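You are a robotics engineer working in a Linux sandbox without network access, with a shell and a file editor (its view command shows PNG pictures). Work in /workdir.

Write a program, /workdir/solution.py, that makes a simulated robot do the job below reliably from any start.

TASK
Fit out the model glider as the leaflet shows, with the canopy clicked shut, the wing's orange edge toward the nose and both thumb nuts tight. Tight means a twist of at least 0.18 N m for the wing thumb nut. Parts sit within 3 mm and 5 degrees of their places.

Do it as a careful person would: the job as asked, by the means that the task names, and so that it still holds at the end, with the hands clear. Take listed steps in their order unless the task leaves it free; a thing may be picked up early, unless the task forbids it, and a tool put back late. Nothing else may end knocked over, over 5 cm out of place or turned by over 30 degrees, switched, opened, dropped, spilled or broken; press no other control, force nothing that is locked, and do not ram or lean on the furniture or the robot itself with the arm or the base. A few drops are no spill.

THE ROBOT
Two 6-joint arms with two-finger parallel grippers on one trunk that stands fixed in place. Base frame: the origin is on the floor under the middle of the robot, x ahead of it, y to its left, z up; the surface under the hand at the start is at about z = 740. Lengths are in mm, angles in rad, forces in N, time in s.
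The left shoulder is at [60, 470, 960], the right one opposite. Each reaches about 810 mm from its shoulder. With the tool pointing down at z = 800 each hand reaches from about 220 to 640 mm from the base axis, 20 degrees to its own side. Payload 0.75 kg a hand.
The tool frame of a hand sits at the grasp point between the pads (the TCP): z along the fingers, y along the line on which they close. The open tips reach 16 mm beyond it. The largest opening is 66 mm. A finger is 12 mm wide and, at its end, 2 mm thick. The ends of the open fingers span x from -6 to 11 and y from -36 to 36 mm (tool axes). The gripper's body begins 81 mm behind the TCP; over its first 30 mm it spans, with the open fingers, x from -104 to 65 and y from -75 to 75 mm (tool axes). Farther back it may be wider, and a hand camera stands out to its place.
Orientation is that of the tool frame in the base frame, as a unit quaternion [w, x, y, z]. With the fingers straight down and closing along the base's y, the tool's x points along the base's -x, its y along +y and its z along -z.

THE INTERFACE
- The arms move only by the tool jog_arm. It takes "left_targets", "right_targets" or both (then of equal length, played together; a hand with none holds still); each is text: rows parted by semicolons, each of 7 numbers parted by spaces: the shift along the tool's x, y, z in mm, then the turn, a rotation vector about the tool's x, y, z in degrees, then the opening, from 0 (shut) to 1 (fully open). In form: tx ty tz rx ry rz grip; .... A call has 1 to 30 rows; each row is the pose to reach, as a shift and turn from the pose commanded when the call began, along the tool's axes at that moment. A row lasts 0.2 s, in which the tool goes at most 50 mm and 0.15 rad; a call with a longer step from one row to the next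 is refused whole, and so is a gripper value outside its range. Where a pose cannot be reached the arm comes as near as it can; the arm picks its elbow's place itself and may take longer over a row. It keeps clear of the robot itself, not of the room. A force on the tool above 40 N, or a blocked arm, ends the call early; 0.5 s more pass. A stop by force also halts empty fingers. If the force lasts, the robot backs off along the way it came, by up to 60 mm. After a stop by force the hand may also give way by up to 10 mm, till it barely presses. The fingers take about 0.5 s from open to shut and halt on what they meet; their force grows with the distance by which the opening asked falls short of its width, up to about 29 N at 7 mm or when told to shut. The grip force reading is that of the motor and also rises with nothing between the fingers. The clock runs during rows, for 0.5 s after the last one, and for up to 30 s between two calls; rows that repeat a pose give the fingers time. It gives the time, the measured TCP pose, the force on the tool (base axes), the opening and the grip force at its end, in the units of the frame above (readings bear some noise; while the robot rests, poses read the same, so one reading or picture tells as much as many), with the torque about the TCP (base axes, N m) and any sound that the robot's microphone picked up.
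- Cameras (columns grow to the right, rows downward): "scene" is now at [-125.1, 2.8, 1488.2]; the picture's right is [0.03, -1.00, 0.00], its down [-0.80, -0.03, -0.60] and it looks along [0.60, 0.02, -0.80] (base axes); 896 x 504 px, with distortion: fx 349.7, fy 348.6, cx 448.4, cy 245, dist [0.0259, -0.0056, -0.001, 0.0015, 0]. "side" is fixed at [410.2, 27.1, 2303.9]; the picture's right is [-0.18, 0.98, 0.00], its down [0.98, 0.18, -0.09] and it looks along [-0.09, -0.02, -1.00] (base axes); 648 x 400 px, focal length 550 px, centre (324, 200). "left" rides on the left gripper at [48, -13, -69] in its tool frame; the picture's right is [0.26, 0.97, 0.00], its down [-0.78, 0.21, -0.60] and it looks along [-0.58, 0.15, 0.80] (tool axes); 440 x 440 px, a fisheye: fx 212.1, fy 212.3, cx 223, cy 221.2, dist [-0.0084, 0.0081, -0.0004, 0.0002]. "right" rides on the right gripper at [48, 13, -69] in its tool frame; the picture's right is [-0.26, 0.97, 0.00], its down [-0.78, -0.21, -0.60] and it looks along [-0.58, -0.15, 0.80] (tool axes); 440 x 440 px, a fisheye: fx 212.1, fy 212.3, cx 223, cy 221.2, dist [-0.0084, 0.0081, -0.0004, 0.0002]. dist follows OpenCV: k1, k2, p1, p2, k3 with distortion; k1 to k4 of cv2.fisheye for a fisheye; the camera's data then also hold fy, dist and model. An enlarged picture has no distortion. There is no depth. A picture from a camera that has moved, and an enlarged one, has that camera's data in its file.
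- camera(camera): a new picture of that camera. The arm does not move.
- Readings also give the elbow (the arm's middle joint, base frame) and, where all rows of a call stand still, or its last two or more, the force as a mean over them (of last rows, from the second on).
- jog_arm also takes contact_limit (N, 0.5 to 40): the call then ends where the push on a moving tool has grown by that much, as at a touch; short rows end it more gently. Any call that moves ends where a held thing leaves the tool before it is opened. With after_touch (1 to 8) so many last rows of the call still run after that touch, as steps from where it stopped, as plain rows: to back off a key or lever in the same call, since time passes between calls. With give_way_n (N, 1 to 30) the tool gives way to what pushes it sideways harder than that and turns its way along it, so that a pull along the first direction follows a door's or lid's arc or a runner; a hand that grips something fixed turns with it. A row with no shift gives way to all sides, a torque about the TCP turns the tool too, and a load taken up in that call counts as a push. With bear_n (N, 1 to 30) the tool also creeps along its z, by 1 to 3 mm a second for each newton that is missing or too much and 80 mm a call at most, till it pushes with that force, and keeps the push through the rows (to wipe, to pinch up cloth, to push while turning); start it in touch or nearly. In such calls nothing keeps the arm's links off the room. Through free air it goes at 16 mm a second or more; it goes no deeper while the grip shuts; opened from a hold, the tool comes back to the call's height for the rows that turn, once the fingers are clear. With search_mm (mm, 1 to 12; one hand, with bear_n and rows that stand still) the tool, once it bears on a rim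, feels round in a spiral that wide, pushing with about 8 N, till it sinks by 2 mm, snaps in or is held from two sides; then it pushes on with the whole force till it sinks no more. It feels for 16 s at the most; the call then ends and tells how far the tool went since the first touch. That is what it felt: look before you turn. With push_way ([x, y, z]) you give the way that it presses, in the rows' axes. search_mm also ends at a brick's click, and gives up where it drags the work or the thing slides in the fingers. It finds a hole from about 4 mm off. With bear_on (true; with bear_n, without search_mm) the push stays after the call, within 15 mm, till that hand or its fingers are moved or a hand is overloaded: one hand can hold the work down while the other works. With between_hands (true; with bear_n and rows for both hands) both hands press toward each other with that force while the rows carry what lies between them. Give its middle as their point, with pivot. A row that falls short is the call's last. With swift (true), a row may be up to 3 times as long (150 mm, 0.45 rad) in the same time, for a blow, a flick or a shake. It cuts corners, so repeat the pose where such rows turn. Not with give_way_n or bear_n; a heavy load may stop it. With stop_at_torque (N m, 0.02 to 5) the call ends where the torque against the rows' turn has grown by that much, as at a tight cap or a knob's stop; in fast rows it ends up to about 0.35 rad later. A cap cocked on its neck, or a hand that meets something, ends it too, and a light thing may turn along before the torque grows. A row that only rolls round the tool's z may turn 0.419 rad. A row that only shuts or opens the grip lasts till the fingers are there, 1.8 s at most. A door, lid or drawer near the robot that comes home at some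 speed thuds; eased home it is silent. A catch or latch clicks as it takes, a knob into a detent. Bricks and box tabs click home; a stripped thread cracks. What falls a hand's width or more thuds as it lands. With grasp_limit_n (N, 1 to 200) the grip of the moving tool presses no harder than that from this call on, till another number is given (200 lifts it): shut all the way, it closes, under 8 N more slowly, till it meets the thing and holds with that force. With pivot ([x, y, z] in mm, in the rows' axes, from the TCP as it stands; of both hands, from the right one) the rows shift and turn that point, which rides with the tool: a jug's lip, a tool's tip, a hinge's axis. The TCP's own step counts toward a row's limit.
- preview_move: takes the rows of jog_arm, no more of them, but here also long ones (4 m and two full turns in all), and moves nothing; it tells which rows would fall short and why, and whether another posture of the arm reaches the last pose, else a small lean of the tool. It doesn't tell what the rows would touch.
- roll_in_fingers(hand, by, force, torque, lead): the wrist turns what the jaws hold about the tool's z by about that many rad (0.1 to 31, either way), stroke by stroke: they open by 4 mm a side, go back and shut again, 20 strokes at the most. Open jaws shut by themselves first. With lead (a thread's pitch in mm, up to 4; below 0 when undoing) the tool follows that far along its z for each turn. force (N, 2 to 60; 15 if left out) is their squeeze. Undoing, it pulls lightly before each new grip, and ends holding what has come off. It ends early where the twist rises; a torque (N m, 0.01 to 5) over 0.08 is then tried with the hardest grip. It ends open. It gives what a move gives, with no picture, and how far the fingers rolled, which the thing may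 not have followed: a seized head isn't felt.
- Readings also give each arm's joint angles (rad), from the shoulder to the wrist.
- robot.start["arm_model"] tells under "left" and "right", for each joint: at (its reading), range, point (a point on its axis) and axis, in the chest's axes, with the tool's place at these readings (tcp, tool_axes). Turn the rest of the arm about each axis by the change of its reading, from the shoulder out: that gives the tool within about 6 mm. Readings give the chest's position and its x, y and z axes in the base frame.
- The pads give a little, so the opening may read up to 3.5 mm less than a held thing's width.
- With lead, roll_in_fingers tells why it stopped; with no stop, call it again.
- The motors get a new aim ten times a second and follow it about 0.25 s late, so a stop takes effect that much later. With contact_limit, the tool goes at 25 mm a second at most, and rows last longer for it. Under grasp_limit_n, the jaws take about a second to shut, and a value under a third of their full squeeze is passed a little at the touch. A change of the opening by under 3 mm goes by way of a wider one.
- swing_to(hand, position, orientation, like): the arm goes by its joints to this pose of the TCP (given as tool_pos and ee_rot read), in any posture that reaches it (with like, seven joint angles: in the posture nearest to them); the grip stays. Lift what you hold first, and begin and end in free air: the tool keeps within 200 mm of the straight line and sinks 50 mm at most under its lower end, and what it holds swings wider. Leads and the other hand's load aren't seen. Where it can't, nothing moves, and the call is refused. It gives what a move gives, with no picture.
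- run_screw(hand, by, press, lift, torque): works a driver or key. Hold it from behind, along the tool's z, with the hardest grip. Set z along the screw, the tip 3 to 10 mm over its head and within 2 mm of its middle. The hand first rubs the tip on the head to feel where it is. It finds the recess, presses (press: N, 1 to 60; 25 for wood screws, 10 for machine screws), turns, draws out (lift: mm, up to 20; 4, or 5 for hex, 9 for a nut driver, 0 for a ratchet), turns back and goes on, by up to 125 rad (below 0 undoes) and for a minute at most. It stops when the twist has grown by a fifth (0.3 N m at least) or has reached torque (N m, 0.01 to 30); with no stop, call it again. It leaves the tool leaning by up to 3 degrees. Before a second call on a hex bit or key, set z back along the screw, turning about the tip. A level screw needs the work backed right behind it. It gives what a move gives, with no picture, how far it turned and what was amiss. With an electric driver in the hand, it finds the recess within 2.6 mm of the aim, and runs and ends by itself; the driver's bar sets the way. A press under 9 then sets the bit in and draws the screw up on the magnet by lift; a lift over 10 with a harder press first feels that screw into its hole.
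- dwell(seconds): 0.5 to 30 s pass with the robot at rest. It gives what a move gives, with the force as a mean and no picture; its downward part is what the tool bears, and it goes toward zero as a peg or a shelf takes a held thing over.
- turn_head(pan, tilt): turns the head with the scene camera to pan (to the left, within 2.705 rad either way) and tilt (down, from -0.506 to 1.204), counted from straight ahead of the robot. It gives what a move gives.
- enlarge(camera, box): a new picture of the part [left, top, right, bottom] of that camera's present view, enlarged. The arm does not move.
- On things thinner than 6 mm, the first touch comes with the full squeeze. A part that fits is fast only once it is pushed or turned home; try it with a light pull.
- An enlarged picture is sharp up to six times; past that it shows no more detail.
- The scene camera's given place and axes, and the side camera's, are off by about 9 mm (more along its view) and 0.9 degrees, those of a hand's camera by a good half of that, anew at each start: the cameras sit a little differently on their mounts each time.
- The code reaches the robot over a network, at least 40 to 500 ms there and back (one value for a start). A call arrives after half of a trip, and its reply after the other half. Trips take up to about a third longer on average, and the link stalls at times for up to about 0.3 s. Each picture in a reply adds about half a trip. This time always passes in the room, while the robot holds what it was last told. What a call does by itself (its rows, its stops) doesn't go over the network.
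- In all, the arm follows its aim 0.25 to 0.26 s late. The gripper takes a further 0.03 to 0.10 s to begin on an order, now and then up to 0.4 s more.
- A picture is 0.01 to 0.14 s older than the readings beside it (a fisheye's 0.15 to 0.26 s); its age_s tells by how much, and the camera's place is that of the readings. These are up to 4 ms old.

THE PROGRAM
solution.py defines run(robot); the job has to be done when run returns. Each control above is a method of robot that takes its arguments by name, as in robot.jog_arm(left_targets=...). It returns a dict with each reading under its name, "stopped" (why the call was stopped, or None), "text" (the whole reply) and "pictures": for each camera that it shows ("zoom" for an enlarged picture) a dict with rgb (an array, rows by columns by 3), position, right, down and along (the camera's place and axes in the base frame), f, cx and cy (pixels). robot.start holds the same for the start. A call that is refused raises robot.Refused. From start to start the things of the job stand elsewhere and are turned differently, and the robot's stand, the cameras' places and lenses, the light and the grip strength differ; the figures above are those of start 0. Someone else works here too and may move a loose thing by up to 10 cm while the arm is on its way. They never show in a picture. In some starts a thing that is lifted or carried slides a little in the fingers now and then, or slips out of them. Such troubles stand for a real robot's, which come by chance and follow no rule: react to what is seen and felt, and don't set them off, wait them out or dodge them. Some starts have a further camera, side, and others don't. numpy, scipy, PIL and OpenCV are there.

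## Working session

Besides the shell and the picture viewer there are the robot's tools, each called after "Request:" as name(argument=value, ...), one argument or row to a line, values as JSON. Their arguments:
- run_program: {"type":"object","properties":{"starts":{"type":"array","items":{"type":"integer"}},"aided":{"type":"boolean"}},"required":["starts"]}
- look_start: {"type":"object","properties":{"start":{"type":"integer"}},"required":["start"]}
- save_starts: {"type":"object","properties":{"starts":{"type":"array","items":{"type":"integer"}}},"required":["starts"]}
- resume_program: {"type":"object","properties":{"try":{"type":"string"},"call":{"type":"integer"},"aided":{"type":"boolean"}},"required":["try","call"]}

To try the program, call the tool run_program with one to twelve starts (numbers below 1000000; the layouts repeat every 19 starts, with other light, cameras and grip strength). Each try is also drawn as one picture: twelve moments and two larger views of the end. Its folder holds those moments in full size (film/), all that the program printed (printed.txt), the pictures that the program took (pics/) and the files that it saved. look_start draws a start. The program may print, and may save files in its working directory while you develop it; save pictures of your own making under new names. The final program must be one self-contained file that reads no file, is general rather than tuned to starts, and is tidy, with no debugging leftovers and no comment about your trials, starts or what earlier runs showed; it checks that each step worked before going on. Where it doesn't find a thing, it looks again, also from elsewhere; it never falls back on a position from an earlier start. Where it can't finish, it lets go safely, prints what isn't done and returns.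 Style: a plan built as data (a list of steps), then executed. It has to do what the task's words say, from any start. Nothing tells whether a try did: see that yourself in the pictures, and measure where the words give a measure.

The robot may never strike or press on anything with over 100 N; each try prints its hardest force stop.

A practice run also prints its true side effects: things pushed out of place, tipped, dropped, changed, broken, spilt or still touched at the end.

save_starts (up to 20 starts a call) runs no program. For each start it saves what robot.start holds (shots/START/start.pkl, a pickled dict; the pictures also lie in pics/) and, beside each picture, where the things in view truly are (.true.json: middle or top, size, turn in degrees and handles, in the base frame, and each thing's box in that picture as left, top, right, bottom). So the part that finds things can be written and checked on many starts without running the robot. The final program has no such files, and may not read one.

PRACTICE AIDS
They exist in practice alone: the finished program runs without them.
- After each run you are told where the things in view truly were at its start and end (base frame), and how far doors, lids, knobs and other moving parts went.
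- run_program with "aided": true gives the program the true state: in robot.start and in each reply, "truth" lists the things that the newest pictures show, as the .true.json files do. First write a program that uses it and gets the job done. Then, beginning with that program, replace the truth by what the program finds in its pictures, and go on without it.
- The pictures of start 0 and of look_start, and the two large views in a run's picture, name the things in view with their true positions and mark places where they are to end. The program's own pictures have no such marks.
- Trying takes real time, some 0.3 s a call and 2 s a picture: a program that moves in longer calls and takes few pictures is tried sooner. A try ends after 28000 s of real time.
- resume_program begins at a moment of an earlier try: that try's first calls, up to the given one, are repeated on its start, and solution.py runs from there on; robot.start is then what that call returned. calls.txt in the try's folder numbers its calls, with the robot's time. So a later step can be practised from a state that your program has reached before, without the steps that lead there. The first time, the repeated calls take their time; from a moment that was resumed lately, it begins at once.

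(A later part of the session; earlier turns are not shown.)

```bash
cd /workdir; cat src/d_arm.py src/e_parts.py
```

```text
# ---------------------------------------------------------------- arms

UPPER_ARM = np.array([59.55, 0, 300])
FOREARM = 300.0
WRIST_TO_TCP = 199.7
SHOULDER = {"left": np.array([60, 470, 960.0]), "right": np.array([60, -470, 960.0])}
JOINT_SIGNS = {"left": np.array([-1, 1, 1, -1, 1, -1]), "right": np.ones(6)}
# The elbow is kept bent and the wrist away from its singular posture, inside the joints' true ranges.
JOINT_LOW = np.array([-1.3, -1.0, 0.5, -1.9, 0.35, -2.95])
JOINT_HIGH = np.array([1.7, 1.15, 2.55, 1.9, 2.12, 2.95])
# How far a joint sags, how far it trails a slow command because of friction, and how its moves scatter.
SAG = np.array([0, 20, 10, 0, 0, 0]) / 1000
TRAIL = np.array([5.5, 12, 6.5, 2, 1.5, 4]) / 1000
SCATTER = np.array([1.4, 2, 2.8, 1.8, 2.2, 2.5]) / 1000
# Joints that keep still best when their command is in the middle of the friction's dead band.
CENTRED = np.array([True, False, True, False, False, False])
JOINT_SETS = np.array(list(itertools.product((0, 1), repeat=6)))
FULL_GAP = 66.0


def spin(axis, angles):
    """Rotations about the y (1) or z (2) axis by an array of angles."""
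    R = np.zeros(np.shape(angles) + (3, 3))
    i, j = (axis + 1) % 3, (axis + 2) % 3
    R[..., axis, axis] = 1
    R[..., i, i] = R[..., j, j] = np.cos(angles)
    R[..., j, i] = np.sin(angles)
    R[..., i, j] = -R[..., j, i]
    return R


def forward(side, joints):
    """TCP poses and elbow places in the base frame, for one set of joint angles or for many."""
    q = np.moveaxis(joints * JOINT_SIGNS[side], -1, 0)
    upper = spin(2, q[0]) @ spin(1, q[1])
    fore = upper @ spin(1, q[2])
    elbow = SHOULDER[side] + upper @ UPPER_ARM
    T = np.zeros(q.shape[1:] + (4, 4))
    T[..., :3, :3] = fore @ spin(2, q[3]) @ spin(1, q[4]) @ spin(2, q[5])
    T[..., :3, 3] = elbow + FOREARM * fore[..., 2] + WRIST_TO_TCP * T[..., :3, 2]
    T[..., 3, 3] = 1
    return T, elbow


def backward(side, T):
    """Joint angles for TCP poses in the base frame. For poses out of reach the arm points at them."""
    x, y, z = np.moveaxis(T[..., :3, 3] - WRIST_TO_TCP * T[..., :3, 2] - SHOULDER[side], -1, 0)
    length, lead = np.linalg.norm(UPPER_ARM), np.arctan2(UPPER_ARM[0], UPPER_ARM[2])
    bend = np.arccos(np.clip((x * x + y * y + z * z - length ** 2 - FOREARM ** 2) / (2 * length * FOREARM), -1, 0.98))
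    waist = np.arctan2(y, x)
    lift = np.arctan2(np.hypot(x, y), z) - np.arctan2(FOREARM * np.sin(bend), length + FOREARM * np.cos(bend))
    M = np.swapaxes(spin(2, waist) @ spin(1, lift + bend), -1, -2) @ T[..., :3, :3]
    wrist = np.arctan2(M[..., 1, 2], M[..., 0, 2]), np.arccos(np.clip(M[..., 2, 2], -1, 1)), np.arctan2(M[..., 2, 1], -M[..., 2, 0])
    return np.stack([waist, lift - lead, bend + lead, *wrist], -1) * JOINT_SIGNS[side]


def joint_room(joints):
    """How far, in rad, joint angles stay from the nearest limit."""
    return np.minimum(joints - JOINT_LOW, JOINT_HIGH - joints).min(-1)


def screw(twist):
    return pose(rotation(twist[3:]), twist[:3])


class Calibration:
    """A Kalman filter over what stands between an arm's readings and its true pose in the kit frame.

    The state holds the base's error, the joints' offsets, their play at the present posture and the
    error of the camera's mount.
    """
    BASE, OFFSETS, PLAY, MOUNT = (slice(k, k + 6) for k in range(0, 24, 6))
    PLAY_SPREAD = np.array([1.2, 1.5, 2, 3, 3, 3]) / 1000

    def __init__(self, side, base, mount):
        self.side, self.first_base, self.mount = side, base, mount
        self.state = np.zeros(24)
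        self.covariance = np.diag(np.r_[16, 16, 5, np.array([0.4, 0.4, 1.2, 1, 1.2, 1.2, 2.5, 2.5, 2.5]) * DEG,
                                        self.PLAY_SPREAD, 0.3, 0.3, 0.4, np.full(3, 0.35 * DEG)] ** 2)

    def base(self):
        return screw(self.state[self.BASE]) @ self.first_base

    def offsets(self):
        return self.state[self.OFFSETS] + self.state[self.PLAY]

    def hand(self, joints):
        return self.base() @ forward(self.side, joints + self.offsets())[0] @ TIP

    def joints(self, T):
        return backward(self.side, inverse(self.base()) @ T @ inverse(TIP)) - self.offsets()

    def camera_in_hand(self):
        return screw(self.state[self.MOUNT]) @ self.mount

    def camera(self, joints):
        return self.hand(joints) @ self.camera_in_hand()

    def slopes(self, joints):
        here, state, columns = self.camera(joints), self.state, []
        for step in np.eye(24) * 1e-5:
            self.state = state + step
            columns.append(twist_between(here, self.camera(joints)) / 1e-5)
        self.state = state
        return np.array(columns).T

    def doubt(self, joints):
        """The covariance of the camera's pose."""
        J = self.slopes(joints)
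        return J @ self.covariance @ J.T

    def moved(self, distance):
        """The play of the joints is drawn anew as they move by so many rad."""
        kept = np.ones(24)
        kept[self.PLAY] = np.exp(-0.03 - distance / 0.3)
        self.state = self.state * kept
        self.covariance = self.covariance * np.outer(kept, kept)
        self.covariance[self.PLAY, self.PLAY] += np.diag(self.PLAY_SPREAD ** 2 * (1 - kept[self.PLAY] ** 2))

    def learn(self, joints, camera, covariance):
        """Takes in where the camera was seen to be, as a fit that began from this filter's belief."""
        change = twist_between(self.camera(joints), camera)
        self.covariance = self.covariance * max(1, (4 + change @ np.linalg.solve(self.doubt(joints), change)) / 10)
        for _ in range(2):
            J = self.slopes(joints)
            gain = self.covariance @ J.T @ np.linalg.inv(J @ self.covariance @ J.T)
            self.state = self.state + gain @ twist_between(self.camera(joints), camera)
        self.covariance = self.covariance - gain @ (J @ self.covariance @ J.T - covariance) @ gain.T


class Trouble(Exception):
    """Something went otherwise than planned."""


class Hand:
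    """One arm with its gripper. Joint angles are as read; poses are true ones in the kit frame.

    The arm takes only moves relative to its last command, so the hand keeps a belief about that
    command, its aim, and corrects it whenever the readings show how far the joints trail.
    """

    def __init__(self, robot, side, sounds):
        self.robot, self.side, self.sounds = robot, side, sounds
        self.calibration = None
        self.holding = self.hold = None
        self.hold_support = self.held_gap = 0.0
        self.take_readings(robot.start)
        self.given_mount = inverse(self.read_pose) @ View(robot.start["pictures"][side]).given
        self.set_lead(np.zeros(6))
        self.opening = FULL_GAP

    def take_readings(self, reply):
        def reading(name):
            return np.array(reply[f"{self.side}_{name}"], float)
        self.read_pose = pose(Rotation.from_quat(np.roll(reading("ee_rot"), -1)).as_matrix(), reading("tool_pos"))
        self.joints = np.delete(reading("joint angles"), 2)
        self.joints[:3] = backward(self.side, pose(forward(self.side, self.joints)[0], self.read_pose[:3, 3]))[:3]
        self.gap = float(reading("finger_gap"))
        self.force = reading("mean force" if f"{self.side}_mean force" in reply else "wrist_force")
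        self.torque = reading("wrist_torque")

    def pose(self):
        return self.calibration.hand(self.joints)

    def held_pose(self):
        return self.pose() @ self.hold

    def as_read(self, way):
        """A direction of the kit frame in the base axes of the readings."""
        return self.read_pose[:3, :3] @ self.pose()[:3, :3].T @ way

    def resistance(self, way):
        """The force that the hand meets along a direction."""
        return float(-self.force @ self.as_read(way))

    def twist(self, axis):
        """The torque about an axis that the hand meets when it turns clockwise."""
        return float(self.torque @ self.as_read(axis))

    def lead(self):
        return backward(self.side, self.aim) + SAG - self.joints

    def set_lead(self, lead):
        self.aim = forward(self.side, self.joints - SAG + lead)[0]

    def note_trailing(self, planned, moved):
        """Corrects the aim after a move in free air, where the joints that moved trail as planned."""
        lead, followed = self.lead(), moved * np.sign(planned) > 0.0015
        expected = np.where(followed, planned, np.clip(lead, -TRAIL, TRAIL))
        trust = np.minimum(np.where(followed, 0.3, 0.6) + np.abs(moved).max() / 0.15, 1)
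        self.set_lead(lead + trust * (expected - lead))

    def jog(self, aims, **options):
        """Makes one call with a row for each commanded TCP pose. Returns why it was stopped, if it was."""
        rows = [np.r_[D[:3, 3], rotvec(D) / DEG, self.opening / FULL_GAP] for D in inverse(self.aim) @ aims]
        text = "; ".join(" ".join(f"{value:.3f}" for value in row) for row in rows)
        reply = self.robot.jog_arm(**{f"{self.side}_targets": text}, **options)
        before, self.aim = self.joints, self.aim @ screw(np.r_[rows[-1][:3], rows[-1][3:6] * DEG])
        self.take_readings(reply)
        self.calibration.moved(np.abs(self.joints - before))
        self.sounds += re.findall(r"\w+", str(reply.get("heard", "")))
        if reply["stopped"] or "bear_n" in options:
            self.set_lead(np.zeros(6))
        return reply["stopped"]

    def command(self, aims, opening=None, rest=0, **options):
        """Plays commanded TCP poses as rows. The grip changes with the first of them."""
        self.opening = self.opening if opening is None else float(np.clip(opening, 0, FULL_GAP))
        aims = list(aims) + [aims[-1]] * rest
        for first in range(0, len(aims), 30):
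            stopped = self.jog(aims[first:first + 30], **options)
            if stopped:
                return stopped
        return None

    def rows_through(self, commands, step):
        """Evenly spaced poses along a path of joint angles, none too far from the one before."""
        marks = np.linspace(0, len(commands) - 1, 20 * (len(commands) - 1) + 1)
        fine = np.stack([np.interp(marks, np.arange(len(commands)), q) for q in np.transpose(commands)], 1)
        T = forward(self.side, fine)[0]
        turns = np.linalg.norm(np.diff(T[:, :3, :3], axis=0), axis=(1, 2)) / np.sqrt(2)
        shifts = np.linalg.norm(np.diff(T[:, :3, 3], axis=0), axis=1)
        effort = np.r_[0, np.cumsum(np.maximum(shifts / step, turns / min(step / 50, 0.135)))]
        rows = np.linspace(0, effort[-1], int(effort[-1]) + 2)[1:]
        return list(forward(self.side, np.stack([np.interp(rows, effort, q) for q in fine.T], 1))[0])

    def follow(self, *legs, step=45.0, free=True, **options):
        """Goes along paths of joint angles, leading each joint by what it sags and trails."""
        rows, before, commands = [], self.joints, [backward(self.side, self.aim)]
        lead = np.clip(self.lead(), -TRAIL, TRAIL)
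        for leg in legs:
            commands = commands[-1:]
            for after in leg:
                lead = np.where(np.abs(after - before) > 0.002, np.sign(after - before) * TRAIL * (1 if step < 10 else 0.8), lead)
                commands += [before + 0.1 * (after - before) - SAG + lead, after - SAG + lead]
                before = after
            rows += self.rows_through(commands, step)
        start = self.joints
        stopped = self.command(rows, **options)
        if free and not stopped:
            moved = np.abs(self.joints - start)
            self.note_trailing(lead, np.sign(lead) * moved * (moved > 0.004))
        return stopped

    def line(self, start, end):
        """Joint angles along a straight line."""
        twist = twist_between(start, end)
        count = int(max(np.linalg.norm(twist[:3]) / 20, np.linalg.norm(twist[3:]) / 0.1)) + 1
        return self.calibration.joints(np.array([nudge(start, twist * (k + 1) / count) for k in range(count)]))

    def go(self, *targets, **options):
        legs = [self.line(a, b) for a, b in zip((self.pose(),) + targets, targets)]
        if joint_room(np.vstack(legs)).min() < -0.25:
            raise Trouble(f"the {self.side} hand can't reach that far")
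        return self.follow(*legs, **options)

    def miss(self, target, way):
        """The twist to a target, weighted by what matters on a move along the way, and the weights."""
        along = np.outer(way, way)
        weights = block_diag(np.eye(3) - 0.6 * along, (0.4 * np.eye(3) + 0.3 * along) / DEG)
        return weights @ twist_between(self.pose(), target), weights

    def creep(self, target, way=Z, free=True):
        """A small exact move. Joints whose scatter would do more harm than good stay still. Tells whether any moved."""
        miss, weights = self.miss(target, way)
        here, lead = self.pose(), self.lead()
        J = weights @ np.array([twist_between(here, T) for T in self.calibration.hand(self.joints + 1e-5 * np.eye(6))]).T / 1e-5
        changes = np.linalg.pinv(J * JOINT_SETS[:, None]) @ miss * JOINT_SETS
        doubts = (0.7 * SCATTER + 0.06 * np.abs(np.sign(changes) * TRAIL - lead) + 0.04 * np.abs(changes)) * JOINT_SETS
        change = changes[(((changes @ J.T - miss) ** 2).sum(1) + ((doubts * np.linalg.norm(J, axis=0)) ** 2).sum(1)).argmin()]
        if not change.any():
            return False
        start, lead = self.joints, np.where(change, np.sign(change) * TRAIL, lead * ~CENTRED)
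        commands = [backward(self.side, self.aim), start + 0.2 * change - SAG + lead, start + change - SAG + lead]
        if not self.command(self.rows_through(commands, 3 if free else 2), rest=1 if free else 2) and free:
            self.note_trailing(lead, (self.joints - start) * (change != 0))
        return True

    def settle(self, target, way=Z, within=0.8, tries=3):
        """Creeps on till the readings put the hand at the target."""
        for _ in range(tries):
            if np.linalg.norm(self.miss(target, way)[0]) < within or not self.creep(target, way):
                break

    def push(self, way, distance, **options):
        """Moves the command on along a direction, whatever the hand meets."""
        steps = np.linspace(0, distance, int(abs(distance) / 2) + 2)[1:]
        return self.command([shift(self.as_read(way) * s) @ self.aim for s in steps], rest=2, **options)

    def wring(self, point, axis, angle):
        """Turns the command on clockwise about an axis through a point, whatever the hand meets."""
        centre = apply(self.aim @ TIP @ inverse(self.pose()), point)
        return self.command([shift(centre) @ turn(self.as_read(axis), -angle) @ shift(-centre) @ self.aim], rest=2)

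    def seek(self, way):
        """Presses along a direction and feels round for an opening."""
        own_way = self.pose()[:3, :3].T @ way
        if not self.command([self.aim], rest=2, bear_n=5, search_mm=4, push_way=own_way.round(4).tolist()):
            # A search that runs out leaves the command far from the hand. Any stop brings it back.
            self.push(way, 12, contact_limit=0.5)

    def relax(self):
        """Takes the load off a hand that leans on something, without moving it."""
        self.command(self.rows_through([backward(self.side, self.aim), self.joints - SAG], 4), rest=1)

    def grip(self, opening, **options):
        return self.command([self.aim], opening=opening, **options)
# ---------------------------------------------------------------- parts and the ways to hold them

def spins(count):
    return np.array([turn(Z, 2 * np.pi * k / count) for k in range(count)])


def half_turns(centre):
    return np.array([np.eye(4)] + [shift(centre) @ turn(axis, np.pi) @ shift(-np.array(centre)) for axis in (X, Y, Z)])


Grasp = namedtuple("Grasp", "hand width cost")


def fan(point, across, width, cost=0.0, tips=(0, 0, 0)):
    """Grasps that close along one line of a part, with the fingers coming from every side.

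    The fingertips are off the point by tips, in the hand's axes.
    """
    first = np.cross(across, Z if abs(across[2]) < 0.5 else X)
    ways = [rotation(across * angle) @ first for angle in np.arange(0, 360, 7.5) * DEG]
    return [Grasp(pose(np.c_[np.cross(y, z), y, z], point) @ shift(tips), width, cost) for z in ways for y in (across, -across)]


class Kind:
    """A kind of part: its looks, its symmetries, the sides it can rest on and the ways to grasp it.

    The rests are directions in the part that may point up, each with the cost of setting it down so.
    The mix-ups are turns after which the part looks nearly the same. The leans are further directions
    that may point up when it leans on something.
    """

    def __init__(self, shape, paint, symmetries, rests, grasps, mix_ups=(), leans=()):
        self.shape, self.paint, self.symmetries, self.rests = shape, paint, symmetries, rests
        self.round = len(symmetries) > 12
        self.centre = (shape.corners.min(0) + shape.corners.max(0)) / 2
        self.radius = np.linalg.norm(shape.corners - self.centre, axis=1).max()
        self.girth = min(np.ptp(shape.corners, axis=0).mean() / 2, 25)
        self.grain = min(self.radius, 45) / 14
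        self.leans = [unit(np.array(up, float)) for up in leans]
        self.mix_ups = [shift(self.centre) @ T @ shift(-self.centre) for T in mix_ups]
        self.skin = shape.along_edges(np.arange(len(shape.edge_solid)), 0.0)
        self.skin = self.skin[np.unique((self.skin / 5).round(), axis=0, return_index=True)[1]]
        kept, seen = [], set()
        for grasp in grasps:
            if key(grasp.hand) not in seen and shape.depth_inside(apply(grasp.hand, BODY_SKIN), 5) <= 0:
                kept.append(grasp)
                seen.update(key(T) for T in symmetries @ grasp.hand)
        self.grasps = kept

    def yaws(self, up, step):
        """The headings that differ for the part when it rests with a direction up."""
        return np.arange(0, 6.28 / (self.symmetries[:, :3, :3] @ up @ up > 0.99).sum(), step)

    def resting(self, up, yaw, x, y, floor):
        """The pose in which the part rests on a floor with its middle over a point."""
        T = turn(Z, yaw) @ pose(swing_onto(up, Z)) @ shift(-self.centre)
        return shift(x, y, floor - apply(T, self.shape.corners)[:, 2].min()) @ T

    def nearest(self, T, to):
        """Of the poses that look like T, the one that is turned least from another pose."""
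        if self.round:
            return pose(swing_onto(to[:3, 2], T[:3, 2]) @ to[:3, :3], T[:3, 3])
        alike = T @ self.symmetries
        return alike[np.einsum("nij,ij->n", alike[:, :3, :3], to[:3, :3]).argmax()]

    def oddness(self, T):
        """A handicap for a pose in which the part hardly ever lies."""
        return 0.06 * (self.radius > 40 and self.symmetries[:, 2, 2].min() > 0 and T[2, 2] < 0.7)

    def differ(self, A, B, shift_mm=6.0, turn_deg=20.0):
        """Whether the part looks different at two poses."""
        twist = twist_between(self.nearest(A, B) @ shift(self.centre), B @ shift(self.centre))
        return np.linalg.norm(twist[:3]) > shift_mm or np.linalg.norm(twist[3:]) > turn_deg * DEG


def key(T):
    return tuple((T[:3].ravel() + 1e-4).round(2))


def block_kind(paint, length):
    centre = (0, 0, 12)
    grasps = [g for across, width in ((X, 26), (Y, length), (Z, 24)) for g in fan(centre, across, width, tips=(0, 0, -1))]
    quarters = [turn(axis, 90 * DEG) for axis in (X, Y, Z)] + [turn(unit(X + Y + Z), angle * DEG) for angle in (120, 240)]
    mix_ups = {24: quarters[1:3], 28: quarters, 40: quarters[1:2]}[length]
    symmetries, rests = half_turns(centre), [(Z, 0), (X, 0), (Y, 0)]
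    if length == 24:
        symmetries, rests = np.vstack([symmetries, symmetries @ shift(centre) @ quarters[0] @ shift(0, 0, -12)]), rests[:2]
    return Kind(block(paint, length), paint, symmetries, rests, grasps, mix_ups, [(0, 2, 5), (2, 0, 5), (5, 2, 0), (5, 0, 2)])


ONE = np.eye(4)[None]
KINDS = {
    "ballast": block_kind("gold", 24),
    "battery": block_kind("blue", 40),
    "logger": block_kind("green", 28),
    "canopy": Kind(CANOPY, "black", spins(2), [(Z, 0), (X, 1), (-Z, 1)],
                   fan((0, 0, 15), X, 40) + fan((0, 18, 15), X, 40, 0.3) + fan((0, 0, 16), Z, 32, 0.5),
                   [turn(Y, angle * DEG) for angle in (90, 180, 270)], [(0, 1, 7), (1, 0, 3)]),
    "nose": Kind(NOSE, "orange", spins(24), [(Z, 0), (X, 3)], fan((0, 0, 13), X, 32, tips=(0, 0, 2))),
    "tailplane": Kind(TAILPLANE, "white", half_turns((0, 0, 4)), [(Z, 0)],
                      fan((0, 0, 4), Y, 46, tips=(0, 0, 1.5)) + fan((20, 0, 4), Y, 46, 0.4, tips=(0, 0, 1.5))),
    "fin": Kind(FIN, "orange", ONE, [(Z, 1), (X, 0), (-X, 0)],
                fan((0, 0, 6), X, 13) + fan((0, -8, 40), X, 6.5, 1.5) + fan((0, 0, 7), Y, 46, 1)),
    "wing": Kind(WING, "orange", ONE, [(Z, 0), (-Z, 9)],
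                 [g for x in (0, -20, 20, -40, 40) for g in fan((x, 0, 4.5), Y, 56, (x / 35) ** 2, tips=(0, 0, 1.5))]),
    "nut": Kind(NUT, "red", spins(24), [(Z, 0), (-Z, 0), (X, 1.5)], fan((0, 0, 10), X, 25.5, tips=(0, 0, 1)), [turn(X, np.pi)], [X + Z, X - Z]),
    "sensor": Kind(SENSOR, "steel", spins(6), [(Z, 1.5), (Y, 0)],
                   fan((0, 0, 14), Y, 17, tips=(0, 0, 1)) + fan((0, 0, 15), X, 19.5, 1, tips=(0, 0, 2)),
                   leans=[(0, 3, 1), (0, 3, -1), (3, 0, 1), (3, 0, -1)]),
}


# Where the kit's holders keep a part. These are the first places to look at.
HOLDERS = {"wing": shift(-100, 0, 10) @ turn(Z, 90 * DEG), "tailplane": shift(40, -270, 10),
           "fin": shift(75, -370, 0), "nose": shift(90, 322, 34) @ turn(X, -90 * DEG)}


class Part(Body):
    """One part of the kit. Its pose is None as long as it hasn't been found."""

    def __init__(self, name, T=None):
        self.name, self.kind = name, KINDS[name]
        super().__init__(self.kind.shape, T)
        self.seat = None
        self.holder = HOLDERS.get(name)
        self.last_seen = np.array([0, -330 if name in ("nut", "sensor") else 330, 0.0]) if self.holder is None else self.holder[:3, 3]

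    def middle(self):
        return apply(self.T, self.kind.centre)

    def in_holder(self):
        return self.name in HOLDERS and not self.kind.differ(self.T, HOLDERS[self.name])

    def lose(self, near):
        self.T, self.seat, self.last_seen = None, None, near * (1, 1, 0)


# A seat is a part's pose on the fuselage. The part slides home along its own z, over the depth. It is let go
# when it has the rest to go, or else pushed on by the overrun. The spot is where fingertips can press it
# home, in the part's frame. The props are places where the other hand can hold the glider down meanwhile.
Seat = namedtuple("Seat", "name T depth rest overrun spot props", defaults=(0, 2, None, ()))


# ---------------------------------------------------------------- clearance

class Relief:
    """The height of everything that a hand must stay above, as maps over the kit frame."""
    CELL = 2.0
    CORNER = np.array([-560, -800])
    SIZE = np.array([500, 800])
    GROWTH = (1, 2, 6)

    def __init__(self, bodies, base):
        x, y = np.meshgrid(*[c + self.CELL * (np.arange(n) + 0.5) for c, n in zip(self.CORNER, self.SIZE)], indexing="ij")
        height = np.full(x.shape, -BOARD_THICKNESS, np.float32)
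        # The leaflet and other people's things stand behind the board.
        behind = x - BOARD_HALF[0] - 85
        height[behind > 0] = np.minimum(60 + 1.5 * behind[behind > 0], 270)
        # Higher benches with tall things on them flank the table.
        for region, top in (((y < -545) | (y > 745), 112), ((y < -635) | (y < -562) & (np.abs(x + 140) < 45), 285)):
            height[region] = np.maximum(height[region], top)
        ahead, left = np.moveaxis(apply(inverse(base), np.stack([x, y, 0 * x], -1))[..., :2], -1, 0)
        from_shoulder = np.hypot(ahead - SHOULDER["left"][0], np.abs(left) - SHOULDER["left"][1])
        for region, top in ((ahead < 172, 835), (from_shoulder < 105, 850), (from_shoulder < 80, 1010)):
            height[region] = np.maximum(height[region], top + base[2, 3])
        for body in bodies:
            for solid in body.shape.solids:
                rows, columns = self.cells(apply(body.T, solid.corners))
                patch = slice(rows.min(), rows.max() + 1), slice(columns.min(), columns.max() + 1)
                height[patch] = np.maximum(height[patch], solid.top(body.T, x[patch], y[patch]))
        self.maps = [cv2.dilate(height, cv2.getStructuringElement(cv2.MORPH_ELLIPSE, (2 * n + 1,) * 2)) for n in self.GROWTH]

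    def cells(self, points):
        cells = np.clip(((points[..., :2] - self.CORNER) / self.CELL).astype(int), 0, self.SIZE - 1)
        return cells[..., 0], cells[..., 1]

    def above(self, poses, points, growth):
        """For each pose, how high the lowest of the points is over the relief."""
        moved = points.astype(np.float32) @ np.swapaxes(poses[:, :3, :3], 1, 2).astype(np.float32) + poses[:, None, :3, 3].astype(np.float32)
        return (moved[..., 2] - self.maps[growth][self.cells(moved)]).min(1)

    def clearance(self, poses, gap):
        """Room under a hand whose fingers move between the given openings, beyond what it needs."""
        def both(points):
            return np.vstack([(points + (0, g / 2, 0)) * (1, side, 1) for g in np.ravel(gap) for side in (-1, 1)])
        return np.minimum.reduce([self.above(poses, both(FINGER_SKIN), 0),
                                  self.above(poses, both(SHANK_SKIN), 1) - 1,
                                  self.above(poses, BODY_SKIN, 2) - 4])
```

```bash
cd /workdir; cat src/f_world.py src/h_routes.py
```

```text
# ---------------------------------------------------------------- keeping track of the work

class World:
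    """Where the board, the fuselage, the parts and the hands are believed to be."""
    FUSELAGE_FLOOR = spread((0.6, 0.6, 0.03), (0.03, 0.03, 0.25))

    def __init__(self, robot):
        self.robot = robot
        self.sounds = []
        self.hands = {side: Hand(robot, side, self.sounds) for side in ("left", "right")}
        self.table, self.board = Body(TABLE, np.eye(4)), Body(BOARD, np.eye(4))
        self.fuselage = Body(FUSELAGE, shift(10, 0, 0))
        self.fuselage_doubt = np.linalg.inv(spread((8, 8, 0.03), (0.03, 0.03, 3)))
        self.parts = [Part(name) for name in KINDS for _ in range(2 if name in ("nut", "sensor") else 1)]
        self.base = self.seen = None
        self.viewpoints = defaultdict(list)

    def other(self, hand):
        return self.hands["left" if hand.side == "right" else "right"]

    def held(self):
        return [hand.holding for hand in self.hands.values() if hand.holding]

    def glider(self):
        return [self.fuselage] + [part for part in self.parts if part.seat]

    def seat_pose(self, seat, out=0.0):
        return self.fuselage.T @ seat.T @ shift(0, 0, out)

    def standing(self, *but):
        """All bodies at rest whose places are known."""
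        away = self.held() + list(but)
        return [self.board, self.fuselage] + [p for p in self.parts if p.T is not None and p not in away]

    def relief(self, *but):
        return Relief(self.standing(*but), self.base)

    def disturb(self, shift_mm=1.5, turn_deg=1.0):
        """Notes that the glider has been touched and may have slid."""
        self.fuselage_doubt = self.fuselage_doubt + np.linalg.inv(spread((shift_mm, shift_mm, 1e-3), (1e-3, 1e-3, turn_deg)))

    def scenery(self, view, *more):
        """The bodies in a view; the fingers in it only hide things."""
        return [self.table] + self.standing(*more) + view.masks + list(more)

    def support(self, body, view):
        return Edges(view, body, self.scenery(view, *([body] if isinstance(body, Part) else []))).support()

    @staticmethod
    def guess_board(view, gaps):
        """The pose in the base frame at which the board best accounts for the colour of wood, with gaps of some size filled."""
        cell, guesses = 5, []
        colour = view.rgb.astype(np.float32) + 12
        yellow = np.clip((colour[..., 1] - colour[..., 2]) / colour.sum(2), 0, 0.12)
        grid = np.mgrid[-500:501:cell, -850:851:cell].transpose(1, 2, 0)
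        pattern = np.pad(np.ones(2 * BOARD_HALF // cell, np.float32), 12)
        for yaw in np.arange(-45, 46, 2.5) * DEG:
            frame = shift(450, 0, TABLE_HEIGHT + BOARD_THICKNESS) @ turn(Z, yaw)
            pixels = view.project(apply(frame, np.c_[grid.reshape(-1, 2), np.zeros(grid.size // 2)]))
            wood = cv2.morphologyEx(view.read(yellow, pixels.reshape(grid.shape)), cv2.MORPH_CLOSE, np.ones((gaps // cell + 1, 1)))
            match = cv2.matchTemplate(wood, pattern, cv2.TM_CCOEFF_NORMED)
            corner = np.unravel_index(match.argmax(), match.shape)
            guesses.append((match.max(), frame @ shift(*(grid[corner] + (np.array(pattern.shape) - 1) * cell / 2), 0)))
        return max(guesses, key=lambda g: g[0])[1]

    def find_board(self, picture):
        """Finds the board in a picture of the scene camera and sets up the kit frame. Tells whether it did."""
        view, kit, results = View(picture), [self.board, self.fuselage], []
        for guess in [T @ shift(0, along, 0) for T in [self.guess_board(view, gaps) for gaps in (0, 60, 120)] for along in (0, -25, 25)]:
            view.T, view.masks = inverse(guess) @ view.given, [Body(PLATFORM, inverse(guess), mask=True)]
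            fit([(view, kit, self.scenery(view))], [unknown([view] + view.masks, spread((25, 25, 10), (1, 1, 2)))], (10, 6, 4, 3))
            results.append((np.mean([self.support(body, view) for body in kit]), view.T))
        support, view.T = max(results, key=lambda r: r[0])
        if support < 0.42:
            return False
        # The board lies level on the table, whatever the error of the camera's mount.
        seen, eye = view.given @ inverse(view.T), view.given[:3, 3]
        place = eye + swing_onto(seen[:3, 2], Z) @ (seen[:3, 3] - eye)
        self.base = inverse(pose(turn(Z, rotvec(seen)[2]), (*place[:2], TABLE_HEIGHT + BOARD_THICKNESS)))
        for side, hand in self.hands.items():
            hand.calibration = Calibration(side, self.base, inverse(TIP) @ hand.given_mount)
        return True

    @staticmethod
    def find_fingers(hand, views):
        """Finds where the camera truly sits on a hand, from the outline of the open fingers."""
        fingers = Body(finger_pair(hand.gap, FINGER), np.eye(4))
        bodies = [fingers, Body(finger_pair(hand.gap, *KNUCKLE), np.eye(4), mask=True), Body(BACKDROP, np.eye(4))]
        given = inverse(TIP) @ hand.given_mount
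        for view in views:
            view.T = given
        fit([(view, [fingers], bodies) for view in views], [unknown(views, spread((4, 4, 8), 0.4, given))], (35, 20, 8, 3))
        hand.calibration.mount = views[0].T
        return max(Edges(view, fingers, bodies).support() for view in views) > 0.6

    def snap(self, hand):
        """Takes a picture with a hand's camera."""
        view = View(self.robot.camera(camera=hand.side)["pictures"][hand.side])
        hand.read_pose = view.given @ inverse(hand.given_mount)
        hand.joints = backward(hand.side, hand.read_pose)
        return view

    def zoom(self, hand, view, point, span):
        """An enlarged picture of the surroundings of a point in the hand's present view."""
        half = np.clip(view.focal[0] * np.arctan(span / np.linalg.norm(point - view.T[:3, 3])), 37, 115)
        middle = np.clip(view.project(point)[0], half, view.size - half)
        box = [int(v) for v in np.r_[middle - half, middle + half]]
        close = View(self.robot.enlarge(camera=hand.side, box=box)["pictures"]["zoom"])
        close.T, close.masks = view.T @ inverse(view.given) @ close.given, view.masks
        return close

    def look(self, hand, view=None):
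        """Learns from pictures where the hand, the glider and the part in the fingers are."""
        view, calibration, part = view or self.snap(hand), hand.calibration, hand.holding
        view.T = calibration.camera(hand.joints)
        view.masks = [Body(finger_pair(hand.gap, FINGER, *KNUCKLE), hand.pose(), mask=True), Body(PLATFORM, self.base, mask=True)]
        views = [view]
        if part:
            part.T = hand.held_pose()
            views.append(self.zoom(hand, view, part.middle(), min(part.kind.radius + 15, 75)))
            self.fit_hold(hand, views)
            view.masks.append(Body(part.shape, hand.held_pose(), mask=True))
        covariance = self.track(views, calibration.doubt(hand.joints))
        calibration.learn(hand.joints, view.T, covariance)
        if part:
            part.T = hand.held_pose()
        return view

    def glider_support(self, view):
        """How well a view bears out the glider's pose; None if it shows too little of the glider."""
        matches = np.concatenate([Edges(view, body, self.scenery(view)).matches() for body in self.glider()])
        return matches.mean() if len(matches) > 120 else None

    def track(self, views, doubt):
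        """As fit_views, with a second and wider try if the glider doesn't seem to be where it was."""
        things, results = views + views[0].masks + self.glider(), []
        before, fuselage_doubt = [thing.T for thing in things], self.fuselage_doubt
        for handicap in (0, 0.1):
            covariance = self.fit_views(views, doubt)
            self.seen = self.glider_support(views[0])
            results.append(((self.seen or 0) - handicap, self.seen, covariance, self.fuselage_doubt, [thing.T for thing in things]))
            if self.seen is None or self.seen > 0.38:
                break
            self.fuselage_doubt = fuselage_doubt
            self.disturb(15, 6)
            for thing, T in zip(things, before):
                thing.T = T
        _, self.seen, covariance, self.fuselage_doubt, poses = max(results, key=lambda r: r[0])
        for thing, T in zip(things, poses):
            thing.T = T
        return covariance

    def fit_views(self, views, doubt):
        """Fits the camera and the glider to a picture and its enlargements. Returns the covariance of the camera's pose."""
        view, glider = views[0], self.glider()
        unknowns = [unknown(views + view.masks, np.linalg.inv(doubt)), unknown(glider, np.linalg.inv(self.fuselage_doubt))]
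        near = max(view.T[2, 3] - 50, 90)
        blur = view.focal[0] * np.sqrt(np.trace(doubt[:3, :3] + self.fuselage_doubt[:3, :3]) / near ** 2 + np.trace(doubt[3:, 3:]))
        reaches = (45, 25, 12, 5, 3) if blur > 12 else (22, 8, 3) if blur > 5 else (12, 5, 3)
        sights = [(each, [self.board] + glider, self.scenery(each)) for each in views]
        seen = fit(sights[:1], unknowns, reaches)
        if len(views) > 1:
            seen = fit(sights, unknowns, (9, 4))
        covariance = np.linalg.inv(seen + block_diag(*[u.information for u in unknowns]))
        self.fuselage_doubt = np.diag(np.maximum(np.diag(covariance[6:, 6:]), 1 / np.diag(self.FUSELAGE_FLOOR)))
        return covariance[:6, :6]

    def fit_hold(self, hand, views):
        """Measures how the held part sits between the fingers, allowing that it has slid."""
        part, T, results = hand.holding, hand.pose(), []
        sights = [(view, [part], self.scenery(view, part)) for view in views]
        for doubt, first, reaches, handicap in ((((1.0, 0.6, 1.0), (1.2, 2, 0.8)), (), (16, 7, 3), 0),
                                                (((4, 1, 4), (3, 10, 3)), (), (45, 20, 8, 3), 0.05),
                                                (((6, 1, 6), (3, 15, 3)), (35, 16), (25, 10, 4), 0.05)):
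            part.T = T @ hand.hold
            unknowns = [unknown([Body(None, T), part], spread(*doubt, T))]
            fit(sights[:1], unknowns, first)
            fit(sights, unknowns, reaches)
            results.append((self.support(part, views[-1]) - handicap, inverse(T) @ part.T))
            if results[-1][0] > 0.78:
                break
        hand.hold_support, hand.hold = max(results, key=lambda r: r[0])

    def fit_part(self, part, view, information, reaches):
        """Fits a part that stands still to a picture. Returns how well the picture bears it out."""
        fit([(view, [part], self.scenery(view, part))], [unknown([Body(None, shift(part.middle())), part], information)], reaches)
        return self.support(part, view)
# ---------------------------------------------------------------- choosing grasps and paths

PARK = np.array([0.0, -0.25, 1.85, 0.0, 1.5, 0.0])
HOVER = 40.0
ATTITUDES = np.array([turn(Z, yaw) @ turn(Y, np.pi + lean) for yaw in np.arange(0, 360, 15) * DEG for lean in np.arange(-45, 46, 7.5) * DEG])

SIGHT_LINE = np.linspace((22, 0, -62), (44, 0, -124), 6)

Route = namedtuple("Route", "cost hand grasp pick staging")


def strain(hand, poses):
    """What it costs to work at each hand pose; infinite where the hand can't get there from above."""
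    joints = hand.calibration.joints(poses)
    room = np.minimum(joint_room(joints), joint_room(hand.calibration.joints(raised(poses, HOVER))) + 0.06)
    tilt = np.arccos(np.clip(-poses[:, 2, 2], -1, 1))
    camera_height = poses[:, 2, :3] @ unit(hand.calibration.mount[:3, 3])
    cost = ((tilt / (50 * DEG)) ** 2 + 1.5 * np.clip((1.1 - joints[:, 2]) / 0.6, 0, None) ** 2
            + np.clip(1 - room / 0.25, 0, None) ** 2 + 2 * np.clip(0.7 - camera_height, 0, None) + 8 * poses[:, 2, 1] ** 2)
    return np.where(room > 0.02, cost, np.inf)


def working_cost(hand, poses, gaps, relief, lean=27 * DEG):
    """As strain, but also counting how near the hand comes to other things."""
    cost = np.full(len(poses), np.inf)
    open_ones = np.flatnonzero((poses[:, 2, 2] < -0.3) & (np.abs(poses[:, 2, 1]) < np.sin(lean)))
    cost[open_ones] = strain(hand, poses[open_ones])
    open_ones = np.flatnonzero(np.isfinite(cost))
    for batch in np.array_split(open_ones, len(open_ones) // 2000 + 1):
        room = relief.clearance(poses[batch], gaps)
        hidden = relief.above(poses[batch], SIGHT_LINE, 2) < 0
        cost[batch] += np.where(room > 0.5, np.clip(1 - room / 6, 0, None) + hidden, np.inf)
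    return cost


def grasp_costs(hand, kind, poses, relief, spare, lean=27 * DEG):
    """Costs of holding a part at each pose, by grasp and symmetry, and the hand's poses for them."""
    hands = poses[:, None, None] @ (kind.symmetries @ np.array([g.hand for g in kind.grasps])[:, None])
    widths = np.array([g.width for g in kind.grasps])
    cost = np.zeros(hands.shape[:3])
    for width in np.unique(widths):
        some = hands[:, widths == width]
        gaps = width, min(width + spare, FULL_GAP)
        cost[:, widths == width] = working_cost(hand, some.reshape(-1, 4, 4), gaps, relief, lean).reshape(some.shape[:3])
    return cost + np.array([g.cost for g in kind.grasps])[:, None] / 2, hands


def free_spots(kind, relief):
    """Spots that are spread over the board and have room for a part."""
    spots = np.mgrid[-110:111:20, -400:401:20].reshape(2, -1).T.astype(float)
    ring = lathe([(0, r) for r in np.linspace(0, kind.radius + 22, 6)], sides=24)
    spots = spots[relief.above(np.array([shift(x, y, 0) for x, y in spots]), ring, 1) > -0.5]
    spots = spots[(np.abs(spots) < BOARD_HALF - min(kind.radius, 20) - 5).all(1)]
    chosen = list(spots[np.argsort(np.linalg.norm(spots - (-110, 0), axis=1))[:1]])
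    while 0 < len(chosen) < 12:
        apart = np.linalg.norm(spots[:, None] - chosen, axis=2).min(1)
        chosen.append(spots[(apart / (200 + np.linalg.norm(spots - (-110, 0), axis=1))).argmax()])
    return chosen


def staging_poses(kind, relief):
    """Poses in which a part can be set down on the board, and the cost of each."""
    options = [(kind.resting(up, yaw, x, y, 0.0), cost) for x, y in free_spots(kind, relief) for up, cost in kind.rests
               for yaw in ([0] if kind.round and abs(up[2]) == 1 else np.arange(0, 360, 22.5) * DEG)]
    return np.array([T for T, _ in options]).reshape(-1, 4, 4), np.array([cost for _, cost in options])


def poses_as_held(hand, relief):
    """Poses in which the held part is just over the board, however it lies in the fingers."""
    kind = hand.holding.kind
    return np.array([kind.resting(-hand.hold[2, :3], yaw, x, y, floor) for x, y in free_spots(kind, relief)
                     for yaw in np.arange(0, 360, 90) * DEG for floor in (0, 6)]).reshape(-1, 4, 4)


def plan_route(world, part, goals):
    """The first move of the cheapest way to one of the goals, setting the part down on the way if need be."""
    relief, kind, hands = world.relief(part), part.kind, list(world.hands.values())
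    picks, poses = zip(*(grasp_costs(hand, kind, part.T[None], relief, 10) for hand in hands))
    picks = np.array(picks)[:, 0]
    direct = np.array([grasp_costs(hand, kind, goals, relief, 6)[0].min((0, 2)) for hand in hands])
    onward, stages = direct, None
    if (picks.min(2) + direct).min() > 5:
        stages, extra = staging_poses(kind, relief)
        there = np.array([grasp_costs(hand, kind, stages, relief, 14, 5 * DEG)[0].min(2) for hand in hands])
        for _ in range(3):
            via = there + (3 + extra + (there + onward[:, None]).min((0, 2)))[:, None]
            onward = np.minimum(direct, via.min(1, initial=np.inf))
    total = picks + onward[..., None]
    h, g, s = np.unravel_index(total.argmin(), total.shape)
    if not np.isfinite(total[h, g, s]):
        return None
    staging = None if direct[h, g] <= onward[h, g] else stages[via[h, :, g].argmin()]
    return Route(total[h, g, s], hands[h], kind.grasps[g], poses[h][0, g, s], staging)


def plan_place(hand, goals, costs, relief):
    """Of the poses that look like one of the goals, the best for the part as it is held, or None."""
    options = (goals[:, None] @ hand.holding.kind.symmetries).reshape(-1, 4, 4)
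    cost = working_cost(hand, options @ inverse(hand.hold), (hand.gap, min(hand.gap + 5, FULL_GAP)), relief)
    cost += np.repeat(np.broadcast_to(costs, len(goals)), len(hand.holding.kind.symmetries))
    if not np.isfinite(cost).any():
        return None
    return options[(cost - 0.1 * np.einsum("nij,ij->n", options[:, :3, :3], hand.held_pose()[:3, :3])).argmin()]


def widest_opening(relief, T, width):
    """How far fingers at a pose may open round a thing without touching others."""
    openings = np.minimum(width + np.array([22, 16, 10]), FULL_GAP)
    return next((gap for gap in openings if relief.clearance(T[None], gap)[0] > 1), openings[-1])


def bulk(hand, poses):
    """For each pose, points on the outside of the hand and its forearm."""
    points = np.vstack([BODY_SKIN[::2], SHANK_SKIN[::4], SHANK_SKIN[::4] * (1, -1, 1)])
    elbows = apply(hand.calibration.base(), forward(hand.side, hand.calibration.joints(poses))[1])
    forearms = np.linspace(poses[:, :3, 3] - (WRIST_TO_TCP + TIP[2, 3]) * poses[:, :3, 2], elbows, 10, axis=1)
    return np.hstack([points @ np.swapaxes(poses[:, :3, :3], 1, 2) + poses[:, None, :3, 3]]
                     + [forearms + 30 * side * axis for axis in (X, Y, Z) for side in (-1, 1)])


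def crowding(hand, poses, other, others_poses):
    """What it costs a hand to be at each pose while the other one goes through its own poses."""
    apart = KDTree(bulk(other, others_poses).reshape(-1, 3)).query(bulk(hand, poses), distance_upper_bound=100)[0].min(1)
    return np.where(apart > 25, 3 * np.clip(1 - apart / 100, 0, None), np.inf)


def travel(world, hand, target, relief=None, **options):
    """Takes a hand up, across clear of everything, and down to the target."""
    relief, start, calibration = relief or world.relief(), hand.pose(), hand.calibration
    gaps = hand.gap, options.get("opening", hand.gap)
    for rise in range(0, 250, 20):
        height = max(start[2, 3], target[2, 3]) + rise
        ends = [raised(T, height - T[2, 3]) for T in (start, target)]
        first, last = (np.clip(calibration.joints(T), JOINT_LOW - 0.1, JOINT_HIGH + 0.05) for T in ends)
        across = np.linspace(first, last, 4 + int(np.abs(last - first).max() / 0.05))
        poses = calibration.hand(across)
        room = relief.clearance(poses, gaps).min()
        if hand.holding:
            room = min(room, relief.above(poses @ hand.hold, hand.holding.kind.skin, 2).min())
        if room > 18:
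            break
    legs = [hand.line(start, poses[0]), across, hand.line(poses[-1], target)]
    moving = [leg for leg, before in zip(legs, (hand.joints, first, last)) if np.abs(leg[-1] - before).max() > 0.004]
    if hand.follow(*(moving or legs[-1:]), step=32 if hand.holding else 45, **options):
        raise Trouble(f"the {hand.side} hand was stopped on its way")


def park(world, hand):
    if np.abs(hand.joints - PARK).max() > 0.15:
        travel(world, hand, hand.calibration.hand(PARK))


def make_way_for(world, hand):
    for other in world.hands.values():
        if other is not hand:
            park(world, other)
```

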